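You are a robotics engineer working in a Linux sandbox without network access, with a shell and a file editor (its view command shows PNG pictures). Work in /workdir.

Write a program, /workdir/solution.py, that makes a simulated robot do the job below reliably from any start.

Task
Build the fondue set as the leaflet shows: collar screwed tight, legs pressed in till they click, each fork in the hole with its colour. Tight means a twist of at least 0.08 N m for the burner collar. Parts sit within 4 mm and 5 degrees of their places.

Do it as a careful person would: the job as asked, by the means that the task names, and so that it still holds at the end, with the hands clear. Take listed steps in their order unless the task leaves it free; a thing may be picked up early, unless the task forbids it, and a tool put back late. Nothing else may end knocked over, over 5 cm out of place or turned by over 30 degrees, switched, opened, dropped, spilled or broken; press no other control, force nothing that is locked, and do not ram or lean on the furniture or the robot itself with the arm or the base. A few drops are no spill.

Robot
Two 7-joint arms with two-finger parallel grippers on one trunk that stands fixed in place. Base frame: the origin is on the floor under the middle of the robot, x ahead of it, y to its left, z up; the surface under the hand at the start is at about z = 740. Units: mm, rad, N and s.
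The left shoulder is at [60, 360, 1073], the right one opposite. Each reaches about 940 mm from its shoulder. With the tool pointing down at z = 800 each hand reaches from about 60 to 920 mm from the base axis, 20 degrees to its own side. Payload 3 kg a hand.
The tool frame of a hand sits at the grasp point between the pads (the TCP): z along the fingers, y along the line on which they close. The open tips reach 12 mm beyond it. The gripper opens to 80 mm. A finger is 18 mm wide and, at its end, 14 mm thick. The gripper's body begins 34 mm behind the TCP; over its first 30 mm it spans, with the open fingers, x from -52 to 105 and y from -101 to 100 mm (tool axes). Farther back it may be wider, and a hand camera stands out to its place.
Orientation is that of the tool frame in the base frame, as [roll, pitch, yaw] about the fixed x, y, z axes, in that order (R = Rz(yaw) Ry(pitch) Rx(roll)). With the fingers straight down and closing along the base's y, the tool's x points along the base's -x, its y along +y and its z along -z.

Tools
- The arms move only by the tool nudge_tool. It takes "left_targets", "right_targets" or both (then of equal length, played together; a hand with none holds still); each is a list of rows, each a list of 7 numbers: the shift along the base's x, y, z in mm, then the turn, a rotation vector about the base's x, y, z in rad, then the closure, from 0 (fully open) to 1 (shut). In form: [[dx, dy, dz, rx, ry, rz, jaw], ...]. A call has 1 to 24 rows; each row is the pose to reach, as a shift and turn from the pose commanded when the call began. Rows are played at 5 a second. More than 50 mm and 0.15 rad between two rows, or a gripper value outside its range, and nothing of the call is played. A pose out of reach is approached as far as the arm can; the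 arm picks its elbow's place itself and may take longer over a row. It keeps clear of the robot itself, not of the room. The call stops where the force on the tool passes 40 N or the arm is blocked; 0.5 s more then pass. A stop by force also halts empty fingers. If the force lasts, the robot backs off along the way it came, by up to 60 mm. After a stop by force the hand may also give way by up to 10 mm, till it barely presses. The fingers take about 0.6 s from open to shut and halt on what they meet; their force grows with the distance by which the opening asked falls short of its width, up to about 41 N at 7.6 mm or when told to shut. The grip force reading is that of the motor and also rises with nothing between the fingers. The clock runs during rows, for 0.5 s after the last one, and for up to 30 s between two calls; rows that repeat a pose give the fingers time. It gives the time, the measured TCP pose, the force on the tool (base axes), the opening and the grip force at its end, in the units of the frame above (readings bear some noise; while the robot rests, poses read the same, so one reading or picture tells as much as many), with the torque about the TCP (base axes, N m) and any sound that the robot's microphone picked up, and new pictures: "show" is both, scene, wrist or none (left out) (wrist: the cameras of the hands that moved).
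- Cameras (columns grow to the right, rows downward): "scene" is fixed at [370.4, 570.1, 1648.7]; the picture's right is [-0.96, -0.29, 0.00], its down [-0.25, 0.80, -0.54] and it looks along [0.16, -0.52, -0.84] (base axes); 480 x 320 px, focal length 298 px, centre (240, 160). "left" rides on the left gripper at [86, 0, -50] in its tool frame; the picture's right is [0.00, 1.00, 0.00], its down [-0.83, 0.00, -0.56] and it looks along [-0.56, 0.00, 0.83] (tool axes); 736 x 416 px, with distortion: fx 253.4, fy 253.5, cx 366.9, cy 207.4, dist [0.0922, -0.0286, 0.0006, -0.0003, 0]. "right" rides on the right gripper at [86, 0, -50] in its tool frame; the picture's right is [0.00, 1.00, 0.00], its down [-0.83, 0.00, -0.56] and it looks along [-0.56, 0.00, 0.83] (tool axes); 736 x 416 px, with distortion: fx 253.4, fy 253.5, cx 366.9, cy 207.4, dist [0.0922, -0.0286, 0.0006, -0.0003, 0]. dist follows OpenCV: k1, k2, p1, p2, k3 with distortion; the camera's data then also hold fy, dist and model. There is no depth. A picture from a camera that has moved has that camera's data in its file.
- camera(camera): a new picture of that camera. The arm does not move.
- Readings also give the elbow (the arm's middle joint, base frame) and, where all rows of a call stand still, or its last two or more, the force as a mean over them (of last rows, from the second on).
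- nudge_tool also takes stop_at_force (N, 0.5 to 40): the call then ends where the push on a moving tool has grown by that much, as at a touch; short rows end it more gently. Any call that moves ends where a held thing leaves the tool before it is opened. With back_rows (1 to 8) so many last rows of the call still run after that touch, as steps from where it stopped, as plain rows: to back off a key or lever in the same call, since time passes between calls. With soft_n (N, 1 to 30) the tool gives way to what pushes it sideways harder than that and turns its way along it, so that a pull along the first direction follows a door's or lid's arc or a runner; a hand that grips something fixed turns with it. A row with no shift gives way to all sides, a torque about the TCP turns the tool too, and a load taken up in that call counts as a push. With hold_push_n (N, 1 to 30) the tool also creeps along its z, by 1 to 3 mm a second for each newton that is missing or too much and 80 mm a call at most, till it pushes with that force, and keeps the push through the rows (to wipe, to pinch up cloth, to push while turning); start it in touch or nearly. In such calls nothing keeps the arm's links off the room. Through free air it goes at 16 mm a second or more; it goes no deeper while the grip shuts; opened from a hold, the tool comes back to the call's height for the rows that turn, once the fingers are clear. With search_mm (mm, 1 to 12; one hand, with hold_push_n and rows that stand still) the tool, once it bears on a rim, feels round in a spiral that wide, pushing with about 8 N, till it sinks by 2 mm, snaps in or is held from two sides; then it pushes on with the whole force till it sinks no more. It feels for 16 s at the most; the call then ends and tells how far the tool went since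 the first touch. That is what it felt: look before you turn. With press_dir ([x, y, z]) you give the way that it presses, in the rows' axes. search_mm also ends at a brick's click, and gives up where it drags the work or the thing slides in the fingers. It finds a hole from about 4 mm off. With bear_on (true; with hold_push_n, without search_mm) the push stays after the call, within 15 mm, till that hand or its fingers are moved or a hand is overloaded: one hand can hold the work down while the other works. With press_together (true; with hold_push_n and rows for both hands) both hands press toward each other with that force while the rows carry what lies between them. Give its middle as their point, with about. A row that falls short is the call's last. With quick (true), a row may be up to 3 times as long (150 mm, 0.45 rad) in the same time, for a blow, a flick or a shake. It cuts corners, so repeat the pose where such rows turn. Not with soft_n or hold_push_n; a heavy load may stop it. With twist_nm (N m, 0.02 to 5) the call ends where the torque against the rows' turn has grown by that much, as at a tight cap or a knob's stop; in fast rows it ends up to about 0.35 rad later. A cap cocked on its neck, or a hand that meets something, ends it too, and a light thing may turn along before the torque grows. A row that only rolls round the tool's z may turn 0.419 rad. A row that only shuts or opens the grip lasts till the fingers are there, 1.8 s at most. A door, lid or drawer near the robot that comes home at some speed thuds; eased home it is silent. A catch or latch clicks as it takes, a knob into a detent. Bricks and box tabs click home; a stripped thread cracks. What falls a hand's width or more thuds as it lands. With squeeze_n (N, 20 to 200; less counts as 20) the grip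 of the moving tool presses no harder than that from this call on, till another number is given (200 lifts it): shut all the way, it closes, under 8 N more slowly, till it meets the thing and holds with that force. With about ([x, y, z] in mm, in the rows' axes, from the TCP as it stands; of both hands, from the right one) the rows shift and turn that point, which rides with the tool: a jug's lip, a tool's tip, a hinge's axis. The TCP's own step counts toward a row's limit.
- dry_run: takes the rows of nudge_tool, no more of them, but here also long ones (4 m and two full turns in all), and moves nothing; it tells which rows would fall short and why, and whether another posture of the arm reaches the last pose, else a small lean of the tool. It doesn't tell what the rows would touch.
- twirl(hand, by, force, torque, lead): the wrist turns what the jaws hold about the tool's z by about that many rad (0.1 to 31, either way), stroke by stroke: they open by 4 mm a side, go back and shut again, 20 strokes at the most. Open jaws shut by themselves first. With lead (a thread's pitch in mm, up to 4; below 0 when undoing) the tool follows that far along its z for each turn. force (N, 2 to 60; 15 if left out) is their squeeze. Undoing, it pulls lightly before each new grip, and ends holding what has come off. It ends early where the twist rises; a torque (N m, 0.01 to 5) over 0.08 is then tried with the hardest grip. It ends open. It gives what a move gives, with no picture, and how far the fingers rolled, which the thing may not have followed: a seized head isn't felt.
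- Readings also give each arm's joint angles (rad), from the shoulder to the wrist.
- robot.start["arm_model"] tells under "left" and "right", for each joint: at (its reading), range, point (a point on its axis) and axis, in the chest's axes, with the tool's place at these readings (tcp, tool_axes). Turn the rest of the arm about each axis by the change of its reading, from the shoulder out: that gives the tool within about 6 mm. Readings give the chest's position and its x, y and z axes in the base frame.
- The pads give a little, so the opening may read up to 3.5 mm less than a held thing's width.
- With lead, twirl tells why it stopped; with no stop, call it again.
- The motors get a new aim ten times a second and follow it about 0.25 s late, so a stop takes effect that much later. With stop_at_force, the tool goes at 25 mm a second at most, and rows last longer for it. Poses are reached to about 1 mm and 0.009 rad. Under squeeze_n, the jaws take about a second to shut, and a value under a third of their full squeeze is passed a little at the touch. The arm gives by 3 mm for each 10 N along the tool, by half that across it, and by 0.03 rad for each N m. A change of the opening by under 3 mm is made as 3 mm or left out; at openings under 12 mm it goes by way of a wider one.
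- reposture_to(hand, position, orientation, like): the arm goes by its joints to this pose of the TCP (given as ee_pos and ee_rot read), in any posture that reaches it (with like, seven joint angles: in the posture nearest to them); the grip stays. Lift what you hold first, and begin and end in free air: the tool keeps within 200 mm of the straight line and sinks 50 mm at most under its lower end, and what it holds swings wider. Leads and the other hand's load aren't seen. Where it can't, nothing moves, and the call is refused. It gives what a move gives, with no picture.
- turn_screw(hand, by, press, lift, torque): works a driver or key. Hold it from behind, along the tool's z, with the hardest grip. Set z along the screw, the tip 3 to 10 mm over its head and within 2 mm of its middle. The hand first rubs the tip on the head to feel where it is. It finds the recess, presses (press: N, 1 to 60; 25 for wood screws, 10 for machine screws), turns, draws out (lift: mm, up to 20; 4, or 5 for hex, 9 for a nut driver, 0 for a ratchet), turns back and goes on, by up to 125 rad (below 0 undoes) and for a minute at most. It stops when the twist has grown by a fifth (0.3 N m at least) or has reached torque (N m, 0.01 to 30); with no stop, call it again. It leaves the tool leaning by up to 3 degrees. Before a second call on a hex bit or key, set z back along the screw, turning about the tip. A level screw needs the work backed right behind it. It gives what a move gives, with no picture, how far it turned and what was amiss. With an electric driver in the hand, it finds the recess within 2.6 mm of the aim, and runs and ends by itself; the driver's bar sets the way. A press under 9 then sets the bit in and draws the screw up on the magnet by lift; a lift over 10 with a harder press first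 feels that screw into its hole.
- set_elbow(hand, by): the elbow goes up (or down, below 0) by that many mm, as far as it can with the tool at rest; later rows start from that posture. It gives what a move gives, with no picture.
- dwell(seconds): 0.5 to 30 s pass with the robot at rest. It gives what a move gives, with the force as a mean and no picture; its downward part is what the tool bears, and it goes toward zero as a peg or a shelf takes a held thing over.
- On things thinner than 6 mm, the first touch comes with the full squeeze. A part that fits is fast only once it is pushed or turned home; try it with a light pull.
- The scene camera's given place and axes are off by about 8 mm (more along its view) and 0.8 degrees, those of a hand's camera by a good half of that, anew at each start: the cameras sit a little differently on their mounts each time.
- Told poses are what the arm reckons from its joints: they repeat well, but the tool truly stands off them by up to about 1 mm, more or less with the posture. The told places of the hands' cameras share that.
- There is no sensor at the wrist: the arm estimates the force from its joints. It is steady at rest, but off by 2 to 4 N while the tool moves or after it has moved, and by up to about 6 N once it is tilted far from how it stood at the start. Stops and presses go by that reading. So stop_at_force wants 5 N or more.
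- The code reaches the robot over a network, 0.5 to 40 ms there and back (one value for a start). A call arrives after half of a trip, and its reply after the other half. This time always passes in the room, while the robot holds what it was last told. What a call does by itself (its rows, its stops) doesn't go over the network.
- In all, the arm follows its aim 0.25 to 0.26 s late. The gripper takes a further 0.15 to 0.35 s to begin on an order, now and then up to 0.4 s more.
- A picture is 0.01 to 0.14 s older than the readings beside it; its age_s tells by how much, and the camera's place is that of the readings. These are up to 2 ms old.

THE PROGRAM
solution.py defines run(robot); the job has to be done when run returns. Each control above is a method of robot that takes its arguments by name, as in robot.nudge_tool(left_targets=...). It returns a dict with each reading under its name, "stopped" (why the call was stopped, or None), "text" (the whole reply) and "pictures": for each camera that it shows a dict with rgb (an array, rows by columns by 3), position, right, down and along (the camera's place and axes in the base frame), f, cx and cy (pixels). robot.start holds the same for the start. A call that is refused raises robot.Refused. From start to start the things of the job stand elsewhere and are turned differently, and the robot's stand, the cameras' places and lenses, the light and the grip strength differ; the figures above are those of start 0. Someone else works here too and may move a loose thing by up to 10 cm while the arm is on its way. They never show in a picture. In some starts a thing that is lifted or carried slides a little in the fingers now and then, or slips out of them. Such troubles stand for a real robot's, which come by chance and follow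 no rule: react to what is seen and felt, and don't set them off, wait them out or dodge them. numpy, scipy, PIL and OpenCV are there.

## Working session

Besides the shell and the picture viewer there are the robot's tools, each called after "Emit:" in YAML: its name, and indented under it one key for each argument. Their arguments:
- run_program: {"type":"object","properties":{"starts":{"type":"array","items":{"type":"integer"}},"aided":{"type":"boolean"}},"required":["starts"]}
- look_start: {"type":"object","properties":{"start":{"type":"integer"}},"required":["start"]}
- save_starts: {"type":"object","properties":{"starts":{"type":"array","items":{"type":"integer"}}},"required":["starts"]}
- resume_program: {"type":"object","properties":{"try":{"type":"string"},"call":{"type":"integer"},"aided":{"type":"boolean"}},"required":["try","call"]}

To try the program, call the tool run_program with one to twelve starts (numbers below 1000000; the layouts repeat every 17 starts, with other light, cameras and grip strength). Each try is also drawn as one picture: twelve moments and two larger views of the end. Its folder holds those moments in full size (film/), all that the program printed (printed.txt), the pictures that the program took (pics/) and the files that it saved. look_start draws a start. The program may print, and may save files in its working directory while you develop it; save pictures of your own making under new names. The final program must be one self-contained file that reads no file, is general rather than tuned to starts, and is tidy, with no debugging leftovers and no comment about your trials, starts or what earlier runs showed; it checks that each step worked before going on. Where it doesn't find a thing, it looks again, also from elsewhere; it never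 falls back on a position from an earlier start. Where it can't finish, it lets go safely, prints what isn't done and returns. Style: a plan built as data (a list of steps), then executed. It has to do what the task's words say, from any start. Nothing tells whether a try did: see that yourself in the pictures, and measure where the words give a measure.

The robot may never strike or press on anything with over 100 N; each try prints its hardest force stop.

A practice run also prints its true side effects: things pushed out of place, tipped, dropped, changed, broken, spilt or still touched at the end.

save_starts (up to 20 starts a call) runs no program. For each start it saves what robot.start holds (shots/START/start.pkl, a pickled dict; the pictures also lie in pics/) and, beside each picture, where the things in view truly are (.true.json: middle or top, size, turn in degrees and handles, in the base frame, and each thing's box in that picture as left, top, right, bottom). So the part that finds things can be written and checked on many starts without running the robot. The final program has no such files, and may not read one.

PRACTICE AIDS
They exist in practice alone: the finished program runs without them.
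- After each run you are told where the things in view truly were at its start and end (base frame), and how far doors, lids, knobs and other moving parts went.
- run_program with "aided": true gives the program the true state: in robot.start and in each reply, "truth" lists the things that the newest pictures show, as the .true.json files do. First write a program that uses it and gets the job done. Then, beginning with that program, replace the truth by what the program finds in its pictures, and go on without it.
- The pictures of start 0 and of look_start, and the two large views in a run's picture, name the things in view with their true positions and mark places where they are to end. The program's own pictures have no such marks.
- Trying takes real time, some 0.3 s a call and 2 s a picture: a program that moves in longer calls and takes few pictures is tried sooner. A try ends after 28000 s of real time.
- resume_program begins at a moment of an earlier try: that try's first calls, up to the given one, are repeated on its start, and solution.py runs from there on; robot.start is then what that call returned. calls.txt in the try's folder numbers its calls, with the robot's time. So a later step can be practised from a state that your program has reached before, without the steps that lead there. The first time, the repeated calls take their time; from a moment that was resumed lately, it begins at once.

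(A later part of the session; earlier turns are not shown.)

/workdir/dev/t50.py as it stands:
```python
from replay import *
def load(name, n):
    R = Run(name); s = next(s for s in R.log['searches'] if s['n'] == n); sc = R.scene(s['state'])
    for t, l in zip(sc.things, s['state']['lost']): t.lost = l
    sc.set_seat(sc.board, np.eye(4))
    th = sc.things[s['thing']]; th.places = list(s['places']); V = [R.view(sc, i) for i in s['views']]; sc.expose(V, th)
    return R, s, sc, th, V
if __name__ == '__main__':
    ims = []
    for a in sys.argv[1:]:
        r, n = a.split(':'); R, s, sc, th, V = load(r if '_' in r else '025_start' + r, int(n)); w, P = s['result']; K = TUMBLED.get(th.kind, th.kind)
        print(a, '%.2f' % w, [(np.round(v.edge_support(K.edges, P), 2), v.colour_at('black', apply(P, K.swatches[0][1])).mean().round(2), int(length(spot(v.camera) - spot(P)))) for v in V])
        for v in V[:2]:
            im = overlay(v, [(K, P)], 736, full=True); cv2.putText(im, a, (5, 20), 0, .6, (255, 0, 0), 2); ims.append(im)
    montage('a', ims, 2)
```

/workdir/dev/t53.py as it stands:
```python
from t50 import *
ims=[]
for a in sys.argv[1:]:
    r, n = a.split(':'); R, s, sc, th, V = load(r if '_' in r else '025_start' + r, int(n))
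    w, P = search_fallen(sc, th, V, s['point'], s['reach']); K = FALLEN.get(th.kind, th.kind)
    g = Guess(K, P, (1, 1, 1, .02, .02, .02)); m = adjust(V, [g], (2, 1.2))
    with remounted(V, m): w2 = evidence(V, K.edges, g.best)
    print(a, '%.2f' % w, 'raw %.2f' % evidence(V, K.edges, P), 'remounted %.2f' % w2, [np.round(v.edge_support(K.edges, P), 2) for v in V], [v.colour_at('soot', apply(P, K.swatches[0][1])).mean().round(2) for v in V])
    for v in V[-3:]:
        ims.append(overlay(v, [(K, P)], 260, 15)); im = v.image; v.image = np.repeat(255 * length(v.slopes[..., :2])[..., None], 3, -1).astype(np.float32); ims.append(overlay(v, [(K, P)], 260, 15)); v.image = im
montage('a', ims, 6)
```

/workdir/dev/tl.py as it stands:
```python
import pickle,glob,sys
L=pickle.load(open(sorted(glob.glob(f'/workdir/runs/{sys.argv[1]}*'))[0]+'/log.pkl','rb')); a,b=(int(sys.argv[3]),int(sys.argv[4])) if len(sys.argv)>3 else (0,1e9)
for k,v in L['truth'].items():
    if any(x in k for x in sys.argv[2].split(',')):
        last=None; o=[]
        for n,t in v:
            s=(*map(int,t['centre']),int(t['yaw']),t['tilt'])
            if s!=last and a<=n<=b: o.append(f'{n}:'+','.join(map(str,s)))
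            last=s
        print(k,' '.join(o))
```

```bash
cd /workdir; awk -F'[][]' '$2>=649 && $2<=720' runs/026_start34/log.txt | grep -vE "fit (pickle)" | sed -e 's/  */ /g' | cut -c1-170; python3 dev/tl.py 026_start34 pot 655 695 | cut -c1-200 | tail -20
```

```text
[649] fallen cheese pot 3 30 0.63 [ 760. -339. 780.] 0 (2.0, [759.0, -339.0, 778.0], 0)
[649] found again cheese pot [ 760.3 -339.5 778.9] lean 0 board [ 88. -311. 13.] (1.6, [759.0, -339.0, 778.0], 0)
[649] pick right [ 760. -339. 779.] cost 0.8 grip [-70. 0. 64.] z [ 0. 0. -1.] q [ 0.05 0.35 0. 2.06 -0. 0.73 -1.44]
[653] fit cheese pot x1 0.86 d [-0.3 -0.49 0.38] [ 0. -0.1 -0.6]
[653] fit cheese pot x1 0.86 d [ 0.02 -0.07 0.16] [-0. -0.1 -0.1]
[655] fit cheese pot x1 0.69 d [-0.3 0.34 0.06] [-0. 0.1 0.3]
[655] fit cheese pot x2 0.81 d [ 0.12 -0.14 0.04] [-0. -0. -0.1]
[657] fit cheese pot x1 0.62 d [ 0.01 -0.69 0.29] [0.1 0.1 0.1]
[657] fit cheese pot x2 0.68 d [-0.09 0.63 -0.2 ] [0. 0. 0.]
[658] picked: op 6.2 F [1.8 0.9 3.7] M [-0.37 -0.61 -0.27]
[661] insert
[669] fit cheese pot x2 0.52 d [ 2.74 0.73 -0.13] [-3.8 -0.5 -3. ]
[669] fit cheese pot x2 0.31 d [ 0.43 -0.04 -0.58] [-0.3 0. -0.5]
[669] GRIP changed [ 2.59 0.86 -0.65] [-3.8 -0.46 -3.03] op 5.7
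[669] fit board x1 0.65 d [-0.08 -0.31 -0.11] [-0. -0. 0.1]
[669] fit base x2 0.44 d [-0.36 -0.12 0.06] [ 0. 0. -0.1]
[672] fit cheese pot x2 0.58 d [ 2.54 0.58 -0.07] [ 0.2 0.6 -1.3]
[672] fit cheese pot x2 0.58 d [ 2.54 0.58 -0.07] [ 0.2 0.6 -1.3]
[672] GRIP changed [ 2.54 0.58 -0.07] [ 0.19 0.62 -1.35] op 5.7
[672] fit board x1 0.70 d [-0.05 0.23 0.18] [-0.1 -0. 0.1]
[672] fit base x2 0.33 d [-0.59 -0.2 -0. ] [ 0. 0. -0.1]
[674] r {'stop_at_force': 7} [603. -2.2 925.8] F [-0.2 0.7 -0.8] op 5.7 | stopped in row 9 
[676] inserted at [-0.52 -0.27 1.45] F [-0.6 1. -0.9]
[679] fit board x1 0.55 d [ 0.08 0.08 -0.09] [-0. -0. -0.1]
[679] fit cheese pot x1 0.77 d [-1.4 -1.8 1.32] [ 0.3 -0.1 -3.9]
[683] fit board x2 0.73 d [-0.13 -0.17 0.05] [ 0. 0. -0.]
[683] fit cheese pot x2 0.77 d [-1.59 -1.87 1.43] [ 0.1 0. -4.2]
[688] fit board x3 0.75 d [ 0.04 -0.08 0.03] [-0. 0. -0.]
[688] fit cheese pot x3 0.75 d [-1.73 -1.96 1.4 ] [ 0.2 -0.1 -4.4]
[693] fit board x3 0.77 d [-0. -0.22 0.01] [ 0. 0. -0.]
[693] fit cheese pot x3 0.75 d [-1.85 -1.81 1.34] [ 0.1 0.1 -4.3]
[693] !! mishap: it does not sit right
[693] pick left [703. -45. 900.] cost 0.8 grip [50. 50. 64.] z [ 0. -0. -1.] q [ 0.5 0.8 0. 0.99 0. 1.35 -0.7 ]
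[706] fit cheese pot x1 0.81 d [0.56 1.13 0.03] [-0. 0. 1.8]
[706] fit cheese pot x1 0.81 d [0.01 0.03 0.01] [-0. -0. 0.]
[708] fit cheese pot x1 0.80 d [ 0.04 -0.25 -0.15] [ 0. -0. -0.1]
[708] fit cheese pot x2 0.80 d [0.03 0.14 0.11] [-0. -0. 0.1]
[710] fit cheese pot x1 0.58 d [0.43 0.67 0.02] [ 0. -0. 1.4]
[710] fit cheese pot x2 0.71 d [-0.14 -0.3 -0. ] [ 0. -0. -0.6]
[711] picked: op 3.6 F [-1.9 -0.6 -0.1] M [-0.18 0.55 -0.14]
[712] l {} [731.5 -2. 960.9] F [-1.4 -2.2 -1.1] op 0.0 | stopped in row 6 (left hand): the held thing left the tool; the commanded pose is now the measured one
[713] !! mishap: it slipped out of the fingers
pot ring 674:667,-30,860,1,0
cheese pot 658:758,-339,778,86,0 659:756,-338,806,86,4 660:757,-338,810,86,2 662:730,-189,912,79,3 663:701,-40,945,72,3 664:700,-40,945,72,4 667:700,-41,945,72,4 670:702,-44,914,69,1 673:703,-44,912,6
```

```bash
cd /workdir/dev; sed -i "s/v.colour_at('soot', apply(P, K.swatches\[0\]\[1\])).mean().round(2) for v in V\]/[v.colour_at(c, apply(P, p)).mean().round(2) for c, p in K.swatches] for v in V]/" t53.py; python3 t53.py 026_start34:737 026_start34:746
```

```text
026_start34:737 0.05 raw 0.07 remounted 0.07 [array([0.06, 0.24]), array([0.77, 0.32]), array([0.18, 0.21]), array([0.78, 0.34])] [[np.float32(1.0), np.float32(0.51)], [np.float32(1.0), np.float32(0.5)], [np.float32(1.0), np.float32(0.51)], [np.float32(0.87), np.float32(0.56)]]
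026_start34:746 0.03 raw 0.05 remounted 0.05 [array([0.06, 0.21]), array([0.73, 0.28])] [[np.float32(0.34), np.float32(0.43)], [np.float32(0.87), np.float32(0.82)]]
```

View /workdir/tmp/a.png

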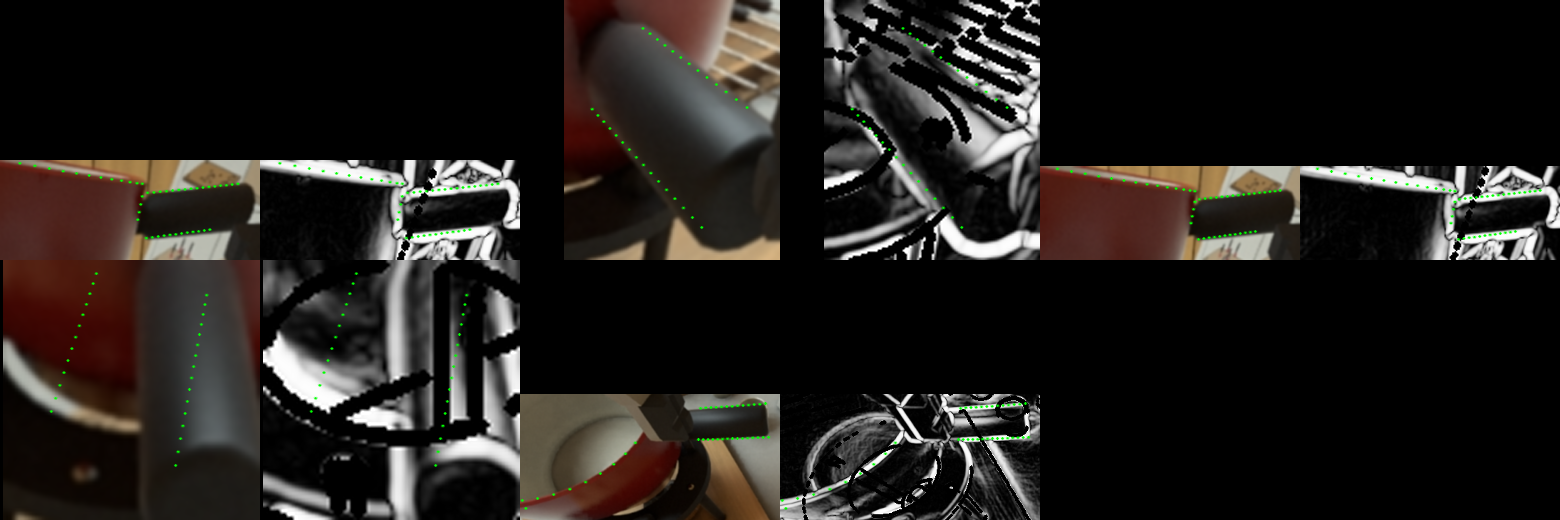

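```bash
cd /workdir; python3 dev/tl.py 026_start34 "cheese pot" 655 695 | cut -c1-700; cd dev; ALL=1 FULL=1 S=736 C=2 python3 replay.py 026_start34 672:pot 669:pot; grep -h -A12 "=== 9 cheese" ../runs/02[346]_*/log.txt | grep -E "pick " | cut -c1-110; grep -h -E "fit cheese pot x1 0.[0-9]+ d" ../runs/02[346]_*/log.txt | wc -l
```

```text
cheese pot 658:758,-339,778,86,0 659:756,-338,806,86,4 660:757,-338,810,86,2 662:730,-189,912,79,3 663:701,-40,945,72,3 664:700,-40,945,72,4 667:700,-41,945,72,4 670:702,-44,914,69,1 673:703,-44,912,68,0 674:703,-44,899,68,0 677:703,-44,898,68,0
[313]   pick right [ 668. -433.  779.] cost 0.6 grip [58. 40. 64.] z [-0.  0. -1.] q [-0.17  0.47 -0.    1.86 
[256]   pick right [ 653. -410.  779.] cost 0.5 grip [ 58. -40.  64.] z [ 0.  0. -1.] q [-0.15  0.41  0.    1.
[328]   pick right [ 730. -381.  779.] cost 0.6 grip [ 58. -40.  64.] z [ 0.  0. -1.] q [-0.09  0.62  0.    1.
[296]   pick right [ 725. -484.  779.] cost 0.8 grip [58. 40. 64.] z [-0.  0. -1.] q [-0.02  0.47 -0.2   1.88 
[283]   pick right [ 835. -393.  779.] cost 0.8 grip [ 58. -40.  64.] z [ 0.  0. -1.] q [-0.05  0.75 -0.01  1.
[296]   pick right [ 750. -487.  779.] cost 0.8 grip [ 58. -40.  64.] z [ 0.  0. -1.] q [-0.22  0.73  0.12  1.
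[328]   pick right [ 865. -363.  779.] cost 1.0 grip [58. 40. 64.] z [-0.  0. -1.] q [-0.02  0.94 -0.04  1.06 
[295]   pick right [ 809. -462.  779.] cost 0.9 grip [58. 40. 64.] z [ 0. -0. -1.] q [-0.15  0.69  0.    1.5  
[300]   pick right [ 829. -345.  779.] cost 0.9 grip [ 58. -40.  64.] z [-0. -0. -1.] q [ 0.06  0.77  0.    1.
[296]   pick right [ 805. -535.  778.] cost 0.8 grip [ 58. -40.  64.] z [ 0.  0. -1.] q [-0.23  0.71 -0.02  1.
[341]   pick right [ 613. -318.  779.] cost 0.5 grip [58. 40. 64.] z [-0.  0. -1.] q [ 0.04  0.35 -0.    2.05 
[386]   pick right [ 890. -496.  779.] cost 1.0 grip [-50. -50.  64.] z [-0.  0. -1.] q [-0.07  0.9  -0.    1.
[409]   pick right [ 852. -504.  779.] cost 0.9 grip [ 50. -50.  64.] z [-0. -0. -1.] q [-0.13  0.94  0.    1.
[333]   pick right [ 904. -449.  778.] cost 0.9 grip [-70.   0.  64.] z [ 0.  0. -1.] q [-0.05  0.81  0.    1.
[287]   pick right [ 654. -411.  779.] cost 0.5 grip [ 50. -50.  64.] z [ 0.  0. -1.] q [-0.17  0.39 -0.    1.
[622]   pick right [ 767. -388.  779.] cost 0.7 grip [ 50. -50.  64.] z [ 0.  0. -1.] q [-0.11  0.71 -0.    1.
[618]   pick right [ 835. -393.  779.] cost 0.9 grip [ 50. -50.  64.] z [ 0.  0. -1.] q [-0.02  0.73 -0.02  1.
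[549]   pick right [ 794. -640.  779.] cost 0.9 grip [-70.   0.  64.] z [ 0.  0. -1.] q [-0.42  0.59  0.    1.
210
```

View /workdir/tmp/a.png

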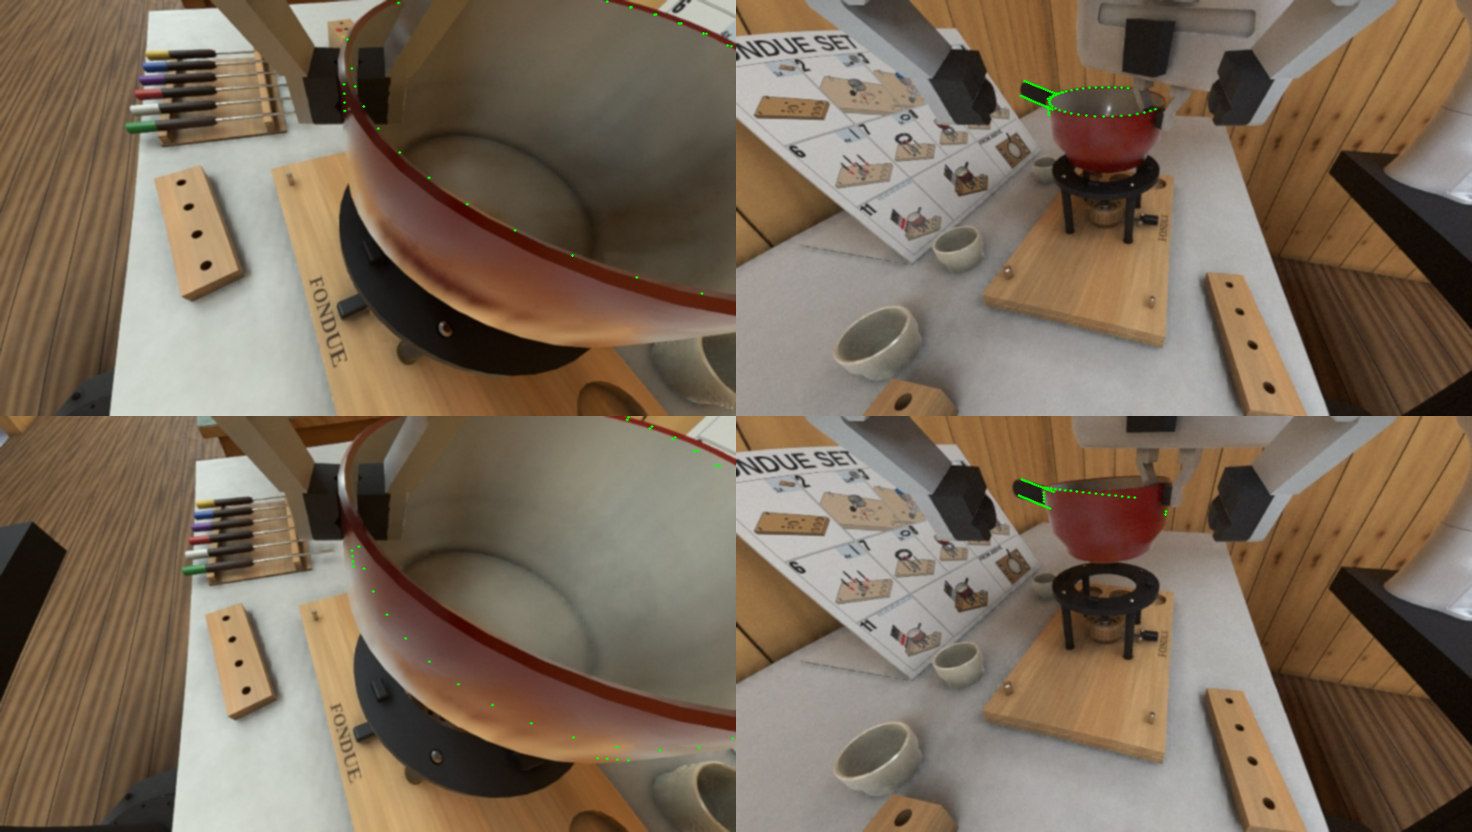

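```bash
cd /workdir; wc -l src/*.py; cat src/00_head.py src/30_arm.py
```

```text
   118 src/00_head.py
   204 src/10_parts.py
   365 src/20_vision.py
   205 src/30_arm.py
   327 src/40_scene.py
   218 src/50_grips.py
   125 src/55_fallen.py
   202 src/60_skills.py
   318 src/70_job.py
  2082 total
"""Builds the fondue set in the order of its leaflet.

The hand cameras are calibrated on the board, every part is found by matching a model of its edges
and colours, and PLAN (at the end of the file) is then worked off step by step.
Lengths are in mm, angles in rad, forces in N. A pose is a 4 x 4 matrix.
"""
from contextlib import contextmanager, suppress
from dataclasses import dataclass, field, replace
from functools import cached_property, partial
from itertools import product

import cv2
import numpy as np
from scipy.spatial import cKDTree
from scipy.spatial.transform import Rotation

X, Y, Z = np.eye(3)


class Trouble(Exception):
    """An action did not come out as it should."""


class Missing(Trouble):
    """A part is nowhere to be seen; trying again is of no use."""


class Refusal(Trouble):
    """Something could not be done, but nothing has come to harm."""


# ------------------------------------------------------------------------------------------ geometry

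def shift(x=0.0, y=0.0, z=0.0):
    """Translation; the arguments may be arrays, which gives a stack of poses."""
    offset = np.stack(np.broadcast_arrays(x, y, z), -1)
    pose = np.tile(np.eye(4), offset.shape[:-1] + (1, 1))
    pose[..., :3, 3] = offset
    return pose


def turn(axis, angle=1.0):
    """Rotation by the vector axis * angle; an array of angles gives a stack of poses."""
    vector = np.asarray(angle, float)[..., None] * np.asarray(axis, float)
    pose = np.tile(np.eye(4), vector.shape[:-1] + (1, 1))
    pose[..., :3, :3] = Rotation.from_rotvec(vector.reshape(-1, 3)).as_matrix().reshape(vector.shape + (3,))
    return pose


def inverse(pose):
    return np.linalg.inv(pose)


def apply(pose, points):
    return rotate(pose, points) + pose[..., None, :3, 3]


def rotate(pose, vectors):
    return np.asarray(vectors) @ np.swapaxes(pose[..., :3, :3], -1, -2)


def spot(pose):
    return pose[..., :3, 3]


def length(vectors):
    return np.linalg.norm(vectors, axis=-1)


def unit(vectors):
    return vectors / np.maximum(length(vectors), 1e-9)[..., None]


def turn_between(start, end):
    """Rotation vector, in base axes, that takes one orientation to the other."""
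    return Rotation.from_matrix(end[..., :3, :3] @ np.swapaxes(start[..., :3, :3], -1, -2)).as_rotvec()


def heading(pose):
    """The turn about the vertical that is left of a pose once its lean is taken out."""
    return np.arctan2(pose[..., 1, 0] - pose[..., 0, 1], pose[..., 0, 0] + pose[..., 1, 1])


def lean(pose):
    return np.arccos(np.clip(pose[..., 2, 2], -1, 1))


def raised(pose, height):
    return shift(z=height) @ pose


def swung(pose, rotation, pivot):
    """The pose turned about a point by a rotation vector in base axes."""
    return shift(*pivot) @ turn(rotation) @ shift(*-pivot) @ pose


def spread_over(start, end, gap):
    return np.linspace(start, end, max(2, int(np.ceil(np.max(length(np.atleast_1d(np.subtract(end, start)))) / gap)) + 1))


def box_skin(low, high, gap=5.0):
    """Points on the surface of a box."""
    grid = np.stack(np.meshgrid(*(spread_over(a, b, gap) for a, b in zip(low, high))), -1).reshape(-1, 3)
    return grid[(np.isclose(grid, low) | np.isclose(grid, high)).any(1)]


def hoop(radius, z, count, x=0.0, y=0.0, first=0.0):
    angle = first + np.arange(count) * 2 * np.pi / count
    return np.c_[x + radius * np.cos(angle), y + radius * np.sin(angle), np.full(count, float(z))]


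def lathe_skin(*profile, gap=5.0):
    """Points on the surface that a profile of (radius, z) corners sweeps about the z axis."""
    outline = np.concatenate([spread_over(a, b, gap) for a, b in zip(profile, profile[1:])])
    return np.concatenate([hoop(r, z, int(2 * np.pi * r / gap) + 1) for r, z in outline])


DOWN = turn(Y, np.pi)


# ---------------------------------------------------------------------------------------------- arms

FULL_OPENING = 80.0
TRUNK_FRONT = 200.0
GIVE = 0.5          # of the arm under a push, in mm for each N
FINGER = np.concatenate([box_skin((-9, 0, -6), (9, 14, 12), 3.6), box_skin((-10, 2, -34), (10, 14, -10), 5)])
FINGER[:, 1] *= 1 + (12 - FINGER[:, 2]) / 58
PALM = np.concatenate([
    box_skin((-21, -101, -107), (21, 101, -34), 7), box_skin((-22, -95, -140), (22, 95, -107), 12),
    box_skin((-52, -16, -80), (-21, 16, -36), 6), box_skin((73, -15, -78), (107, 15, -48), 6),
    np.concatenate([box_skin((x, -5, -112 + x / 2), (x + 10, 5, -96 + x / 2)) for x in range(21, 72, 10)])])
# Balls that stand for the arm: a joint, how far back from it along the link, how far aside along its axis, the radius.
LINK_BALLS = np.array([
    (6, 50, 0, 47), (6, 100, 0, 48), (6, 145, 0, 48),
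    (5, 0, 0, 56), (5, 0, 45, 56), (5, 0, 82, 53), (5, 60, 70, 52), (5, 120, 60, 52), (5, 180, 35, 58), (5, 240, 5, 60), (5, 300, 0, 60),
    (3, 0, -55, 60), (3, 0, 0, 60), (3, 0, 55, 60), (2, 20, 0, 62), (2, 110, 0, 62), (2, 200, 0, 62)])
LINK_RADII = LINK_BALLS[:, 3].astype(float)
BALL = unit(box_skin((-1, -1, -1), (1, 1, 1), 0.25))


def hand_skin(opening):
    finger = FINGER + (0, opening / 2, 0)
    return np.r_[finger, finger * (1, -1, 1), PALM]


class Arm:
    """One arm: its readings, its kinematics and the calls that move it."""

    def __init__(self, robot, name, readings):
        self.robot, self.name, self.readings = robot, name, readings
        model = robot.start["arm_model"][name]
        chest = shift(*robot.start["chest position"])
        chest[:3, :3] = np.transpose(robot.start["chest axes"])
        self.points, self.axes = apply(chest, model["point"]), unit(rotate(chest, model["axis"]))
        self.zero, (self.low, self.high) = np.array(model["at"], float), np.transpose(model["range"])
        self.tool_at_zero = chest @ shift(*model["tcp"])
        self.tool_at_zero[:3, :3] = Rotation.from_matrix(chest[:3, :3] @ np.transpose(model["tool_axes"])).as_matrix()
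        self.outward = np.sign(self.axes[6] @ self.tool_at_zero[:3, 2])      # the way in which the roll axes point
        self.shoulder = self.points[0]
        self.side = np.sign(self.shoulder[1])
        picture = robot.start["pictures"][name]
        camera = shift(*picture["position"])
        camera[:3, :3] = Rotation.from_matrix(np.transpose([picture[key] for key in ("right", "down", "along")])).as_matrix()
        self.mount = inverse(self.pose) @ camera
        self.jaw = 0.0
        self.held = self.grip = None        # the thing in the hand, and the tool's pose in that thing's frame
        self.sounds = ""                    # heard since the thing was gripped

    def reading(self, key):
        return np.array(self.readings[f"{self.name}_{key}"], float)

    @property
    def pose(self):
        pose = shift(*self.reading("ee_pos"))
        pose[:3, :3] = Rotation.from_euler("xyz", self.reading("ee_rot")).as_matrix()
        return pose

    @property
    def joints(self):
        return self.reading("joint angles")

    @property
    def opening(self):
        return float(self.reading("opening"))

    def chain(self, joints):
        """For a stack of postures: a point on each joint's axis, the axes, and the tool's pose."""
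        motion, points, axes = np.eye(4), [], []
        for point, axis, angles in zip(self.points, self.axes, (joints - self.zero).T):
            motion = motion @ shift(*point) @ turn(axis, angles) @ shift(*-point)
            points.append(apply(motion, [point])[:, 0])
            axes.append(rotate(motion, [axis])[:, 0])
        return np.stack(points, 1), np.stack(axes, 1), motion @ self.tool_at_zero

    def links(self, joints):
        """Centres of the balls (LINK_RADII) that stand for the arm behind the gripper."""
        points, axes, _ = self.chain(joints)
        joint, back, aside, _ = LINK_BALLS.T
        return points[:, joint] - self.outward * back[:, None] * axes[:, joint - joint % 2] + aside[:, None] * axes[:, joint]

    def skin(self):
        balls = self.links(self.joints[None])[0, :, None] + LINK_RADII[:, None, None] * BALL
        return np.r_[apply(self.pose, hand_skin(self.opening)), balls.reshape(-1, 3)]

    def track(self, poses, joints, rounds=10):
        """Postures near the given ones for a stack of tool poses, and their leeway to the joints' limits (< 0: out of reach)."""
        low, high = np.maximum(self.low, [-9, -9, -9, 0.5, -9, -9, -9]), self.high
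        for k in range(rounds):
            points, axes, tool = self.chain(joints)
            miss = np.c_[(spot(poses) - spot(tool)) / 300, turn_between(tool, poses)][..., None]
            jacobian = np.concatenate([np.cross(axes, spot(tool)[:, None] - points) / 300, axes], -1).swapaxes(1, 2)
            ease = 0.5 * (np.exp((low - joints) / 0.3) - np.exp((joints - high) / 0.3)) - joints * (0, 0, 0.25, 0, 0.02, 0, 0)
            ease = (np.clip(ease, -0.3, 0.3) * (k < rounds - 4))[..., None]
            gram = jacobian @ jacobian.swapaxes(1, 2) + 1e-3 * np.eye(6)
            step = (ease + jacobian.swapaxes(1, 2) @ np.linalg.solve(gram, miss - jacobian @ ease))[..., 0]
            joints = np.clip(joints + step / np.maximum(1, length(step) / 0.6)[:, None], low - 0.3, high + 0.3)
        return joints, np.where(length(miss[..., 0]) < 0.01, np.minimum(joints - low, high - joints).min(1), -1)

    def solve(self, poses):
        """The easiest posture for each of a stack of tool poses, and its leeway."""
        away = spot(poses) - 150 * poses[:, :3, 2] - self.shoulder
        best, leeway = np.zeros((len(poses), 7)), np.full(len(poses), -2.0)
        for roll in (0.0, 1.5, -1.5):
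            todo = np.flatnonzero((leeway < 0.3) & (length(away) < 825) & ((roll == 0) | (poses[:, 2, 2] > -0.9)))
            if not len(todo):
                continue
            joints = np.tile([0.0, 0.2, 0.0, 1.9, roll, 0.9, (self.low[6] + self.high[6]) / 2], (len(todo), 1))
            joints[:, 0] = np.arctan2(away[todo, 1], away[todo, 0]) * self.outward
            joints[:, 6] += heading(inverse(self.chain(joints)[2]) @ poses[todo]) * self.outward
            joints, found = self.track(poses[todo], joints, 20)
            better = found > leeway[todo] + 0.1
            best[todo[better]], leeway[todo[better]] = joints[better], found[better]
        return best, leeway

    def finds_held_at(self, pose):
        self.held.pose, self.grip = pose, inverse(pose) @ self.pose

    def rows(self, poses, jaw=None):
        start = self.pose
        closure = np.full(len(poses), self.jaw if jaw is None else jaw)
        return np.c_[spot(poses) - spot(start), turn_between(start, poses), closure].tolist()

    def call(self, control, **arguments):
        try:
            reply = getattr(self.robot, control)(**arguments)
        except self.robot.Refused as refusal:
            raise Refusal(f"the {self.name} arm declined: {refusal}") from refusal
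        self.readings.update(reply)
        self.sounds += str(reply.get("heard", ""))
        if self.held:
            self.held.pose = self.pose @ inverse(self.grip)
            if "left the tool" in reply["text"]:
                self.stay(5)        # the fingers may catch it again
            if self.jaw == 1 and self.opening < 1.2:
                self.held.pose = raised(self.held.pose, -1000)      # somewhere below
                self.held.lost, self.held = True, None
                raise Trouble("it slipped out of the fingers")
        if "leant on" in reply["text"]:
            raise Trouble(f"the {self.name} arm touched something")
        return reply

    def play(self, poses, **options):
        """Moves through the poses, one row each unless that is too long; returns the reply of the last call made."""
        poses = np.concatenate([glide(start, end, 46, eased=False) for start, end in zip([self.pose, *poses], poses)])
        for some in np.array_split(poses, -(-len(poses) // 21)):
            reply = self.call("nudge_tool", **{f"{self.name}_targets": self.rows(some)}, **options)
            if reply["stopped"] or length(spot(self.pose) - spot(some[-1])) > 15:
                break
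        return reply

    def is_at(self, pose, mm, rad):
        return length(spot(self.pose) - spot(pose)) < mm and length(turn_between(self.pose, pose)) < rad

    def reaches(self, poses, mm, rad):
        """Moves through free air; tells whether the hand has come that close to the last pose."""
        stopped = self.play(poses)["stopped"]
        if stopped:
            raise Trouble(f"the {self.name} arm was stopped: {stopped}")
        return self.is_at(poses[-1], mm, rad)

    def move(self, goal, pace=25.0):
        """Moves along a straight line and makes sure that the hand has arrived."""
        if not any(self.reaches(np.r_[glide(self.pose, goal, pace), [goal]], mm, rad) for mm, rad in ((2.5, 0.025), (6, 0.05))):
            raise Trouble(f"the {self.name} arm fell short")

    def feel(self, goal, force=8.0, pace=4.0):
        """Moves slowly toward the goal; tells whether something was met."""
        return bool(self.play(glide(self.pose, goal, pace, eased=False), stop_at_force=force)["stopped"])

    def stay(self, rows, **options):
        return self.call("nudge_tool", **{f"{self.name}_targets": [[0, 0, 0, 0, 0, 0, self.jaw]] * rows}, **options)

    def ease_off(self):
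        """Takes back a downward push."""
        for _ in range(3):
            push = self.reading("ft_force")[2]
            if push > 4:
                self.play(raised(self.pose, GIVE * push * np.array([0.5, 1, 1])))

    def set_opening(self, opening, **options):
        self.jaw = float(np.clip(1 - opening / FULL_OPENING, 0, 1))
        return self.stay(3, **options)

    def take_posture(self, joints):
        """Moves the elbow while the tool stays about where it is; the arm may decline."""
        with suppress(Refusal):
            self.call("reposture_to", hand=self.name, position=self.reading("ee_pos").tolist(),
                      orientation=self.reading("ee_rot").tolist(), like=joints.tolist())


def paced(distance, angle, pace, eased=True):
    """Shares of a way, one for each row, such that no row is longer than pace."""
    count = int(np.ceil(max(distance / pace, angle / (0.003 * max(pace, 20)), 1e-3))) + 2 * eased
    middles = np.arange(count) + 0.5
    steps = np.minimum(1, np.minimum(middles, count - middles) / 2) if eased else np.ones(count)
    return np.cumsum(steps) / steps.sum()


def glide(start, goal, pace, eased=True):
    """Rows along the straight line between two poses."""
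    offset, rotation = spot(goal) - spot(start), turn_between(start, goal)
    shares = paced(length(offset), length(rotation), pace, eased)
    return shift(*(spot(start) + shares[:, None] * offset).T) @ turn(rotation, shares) @ shift(*-spot(start)) @ start
```

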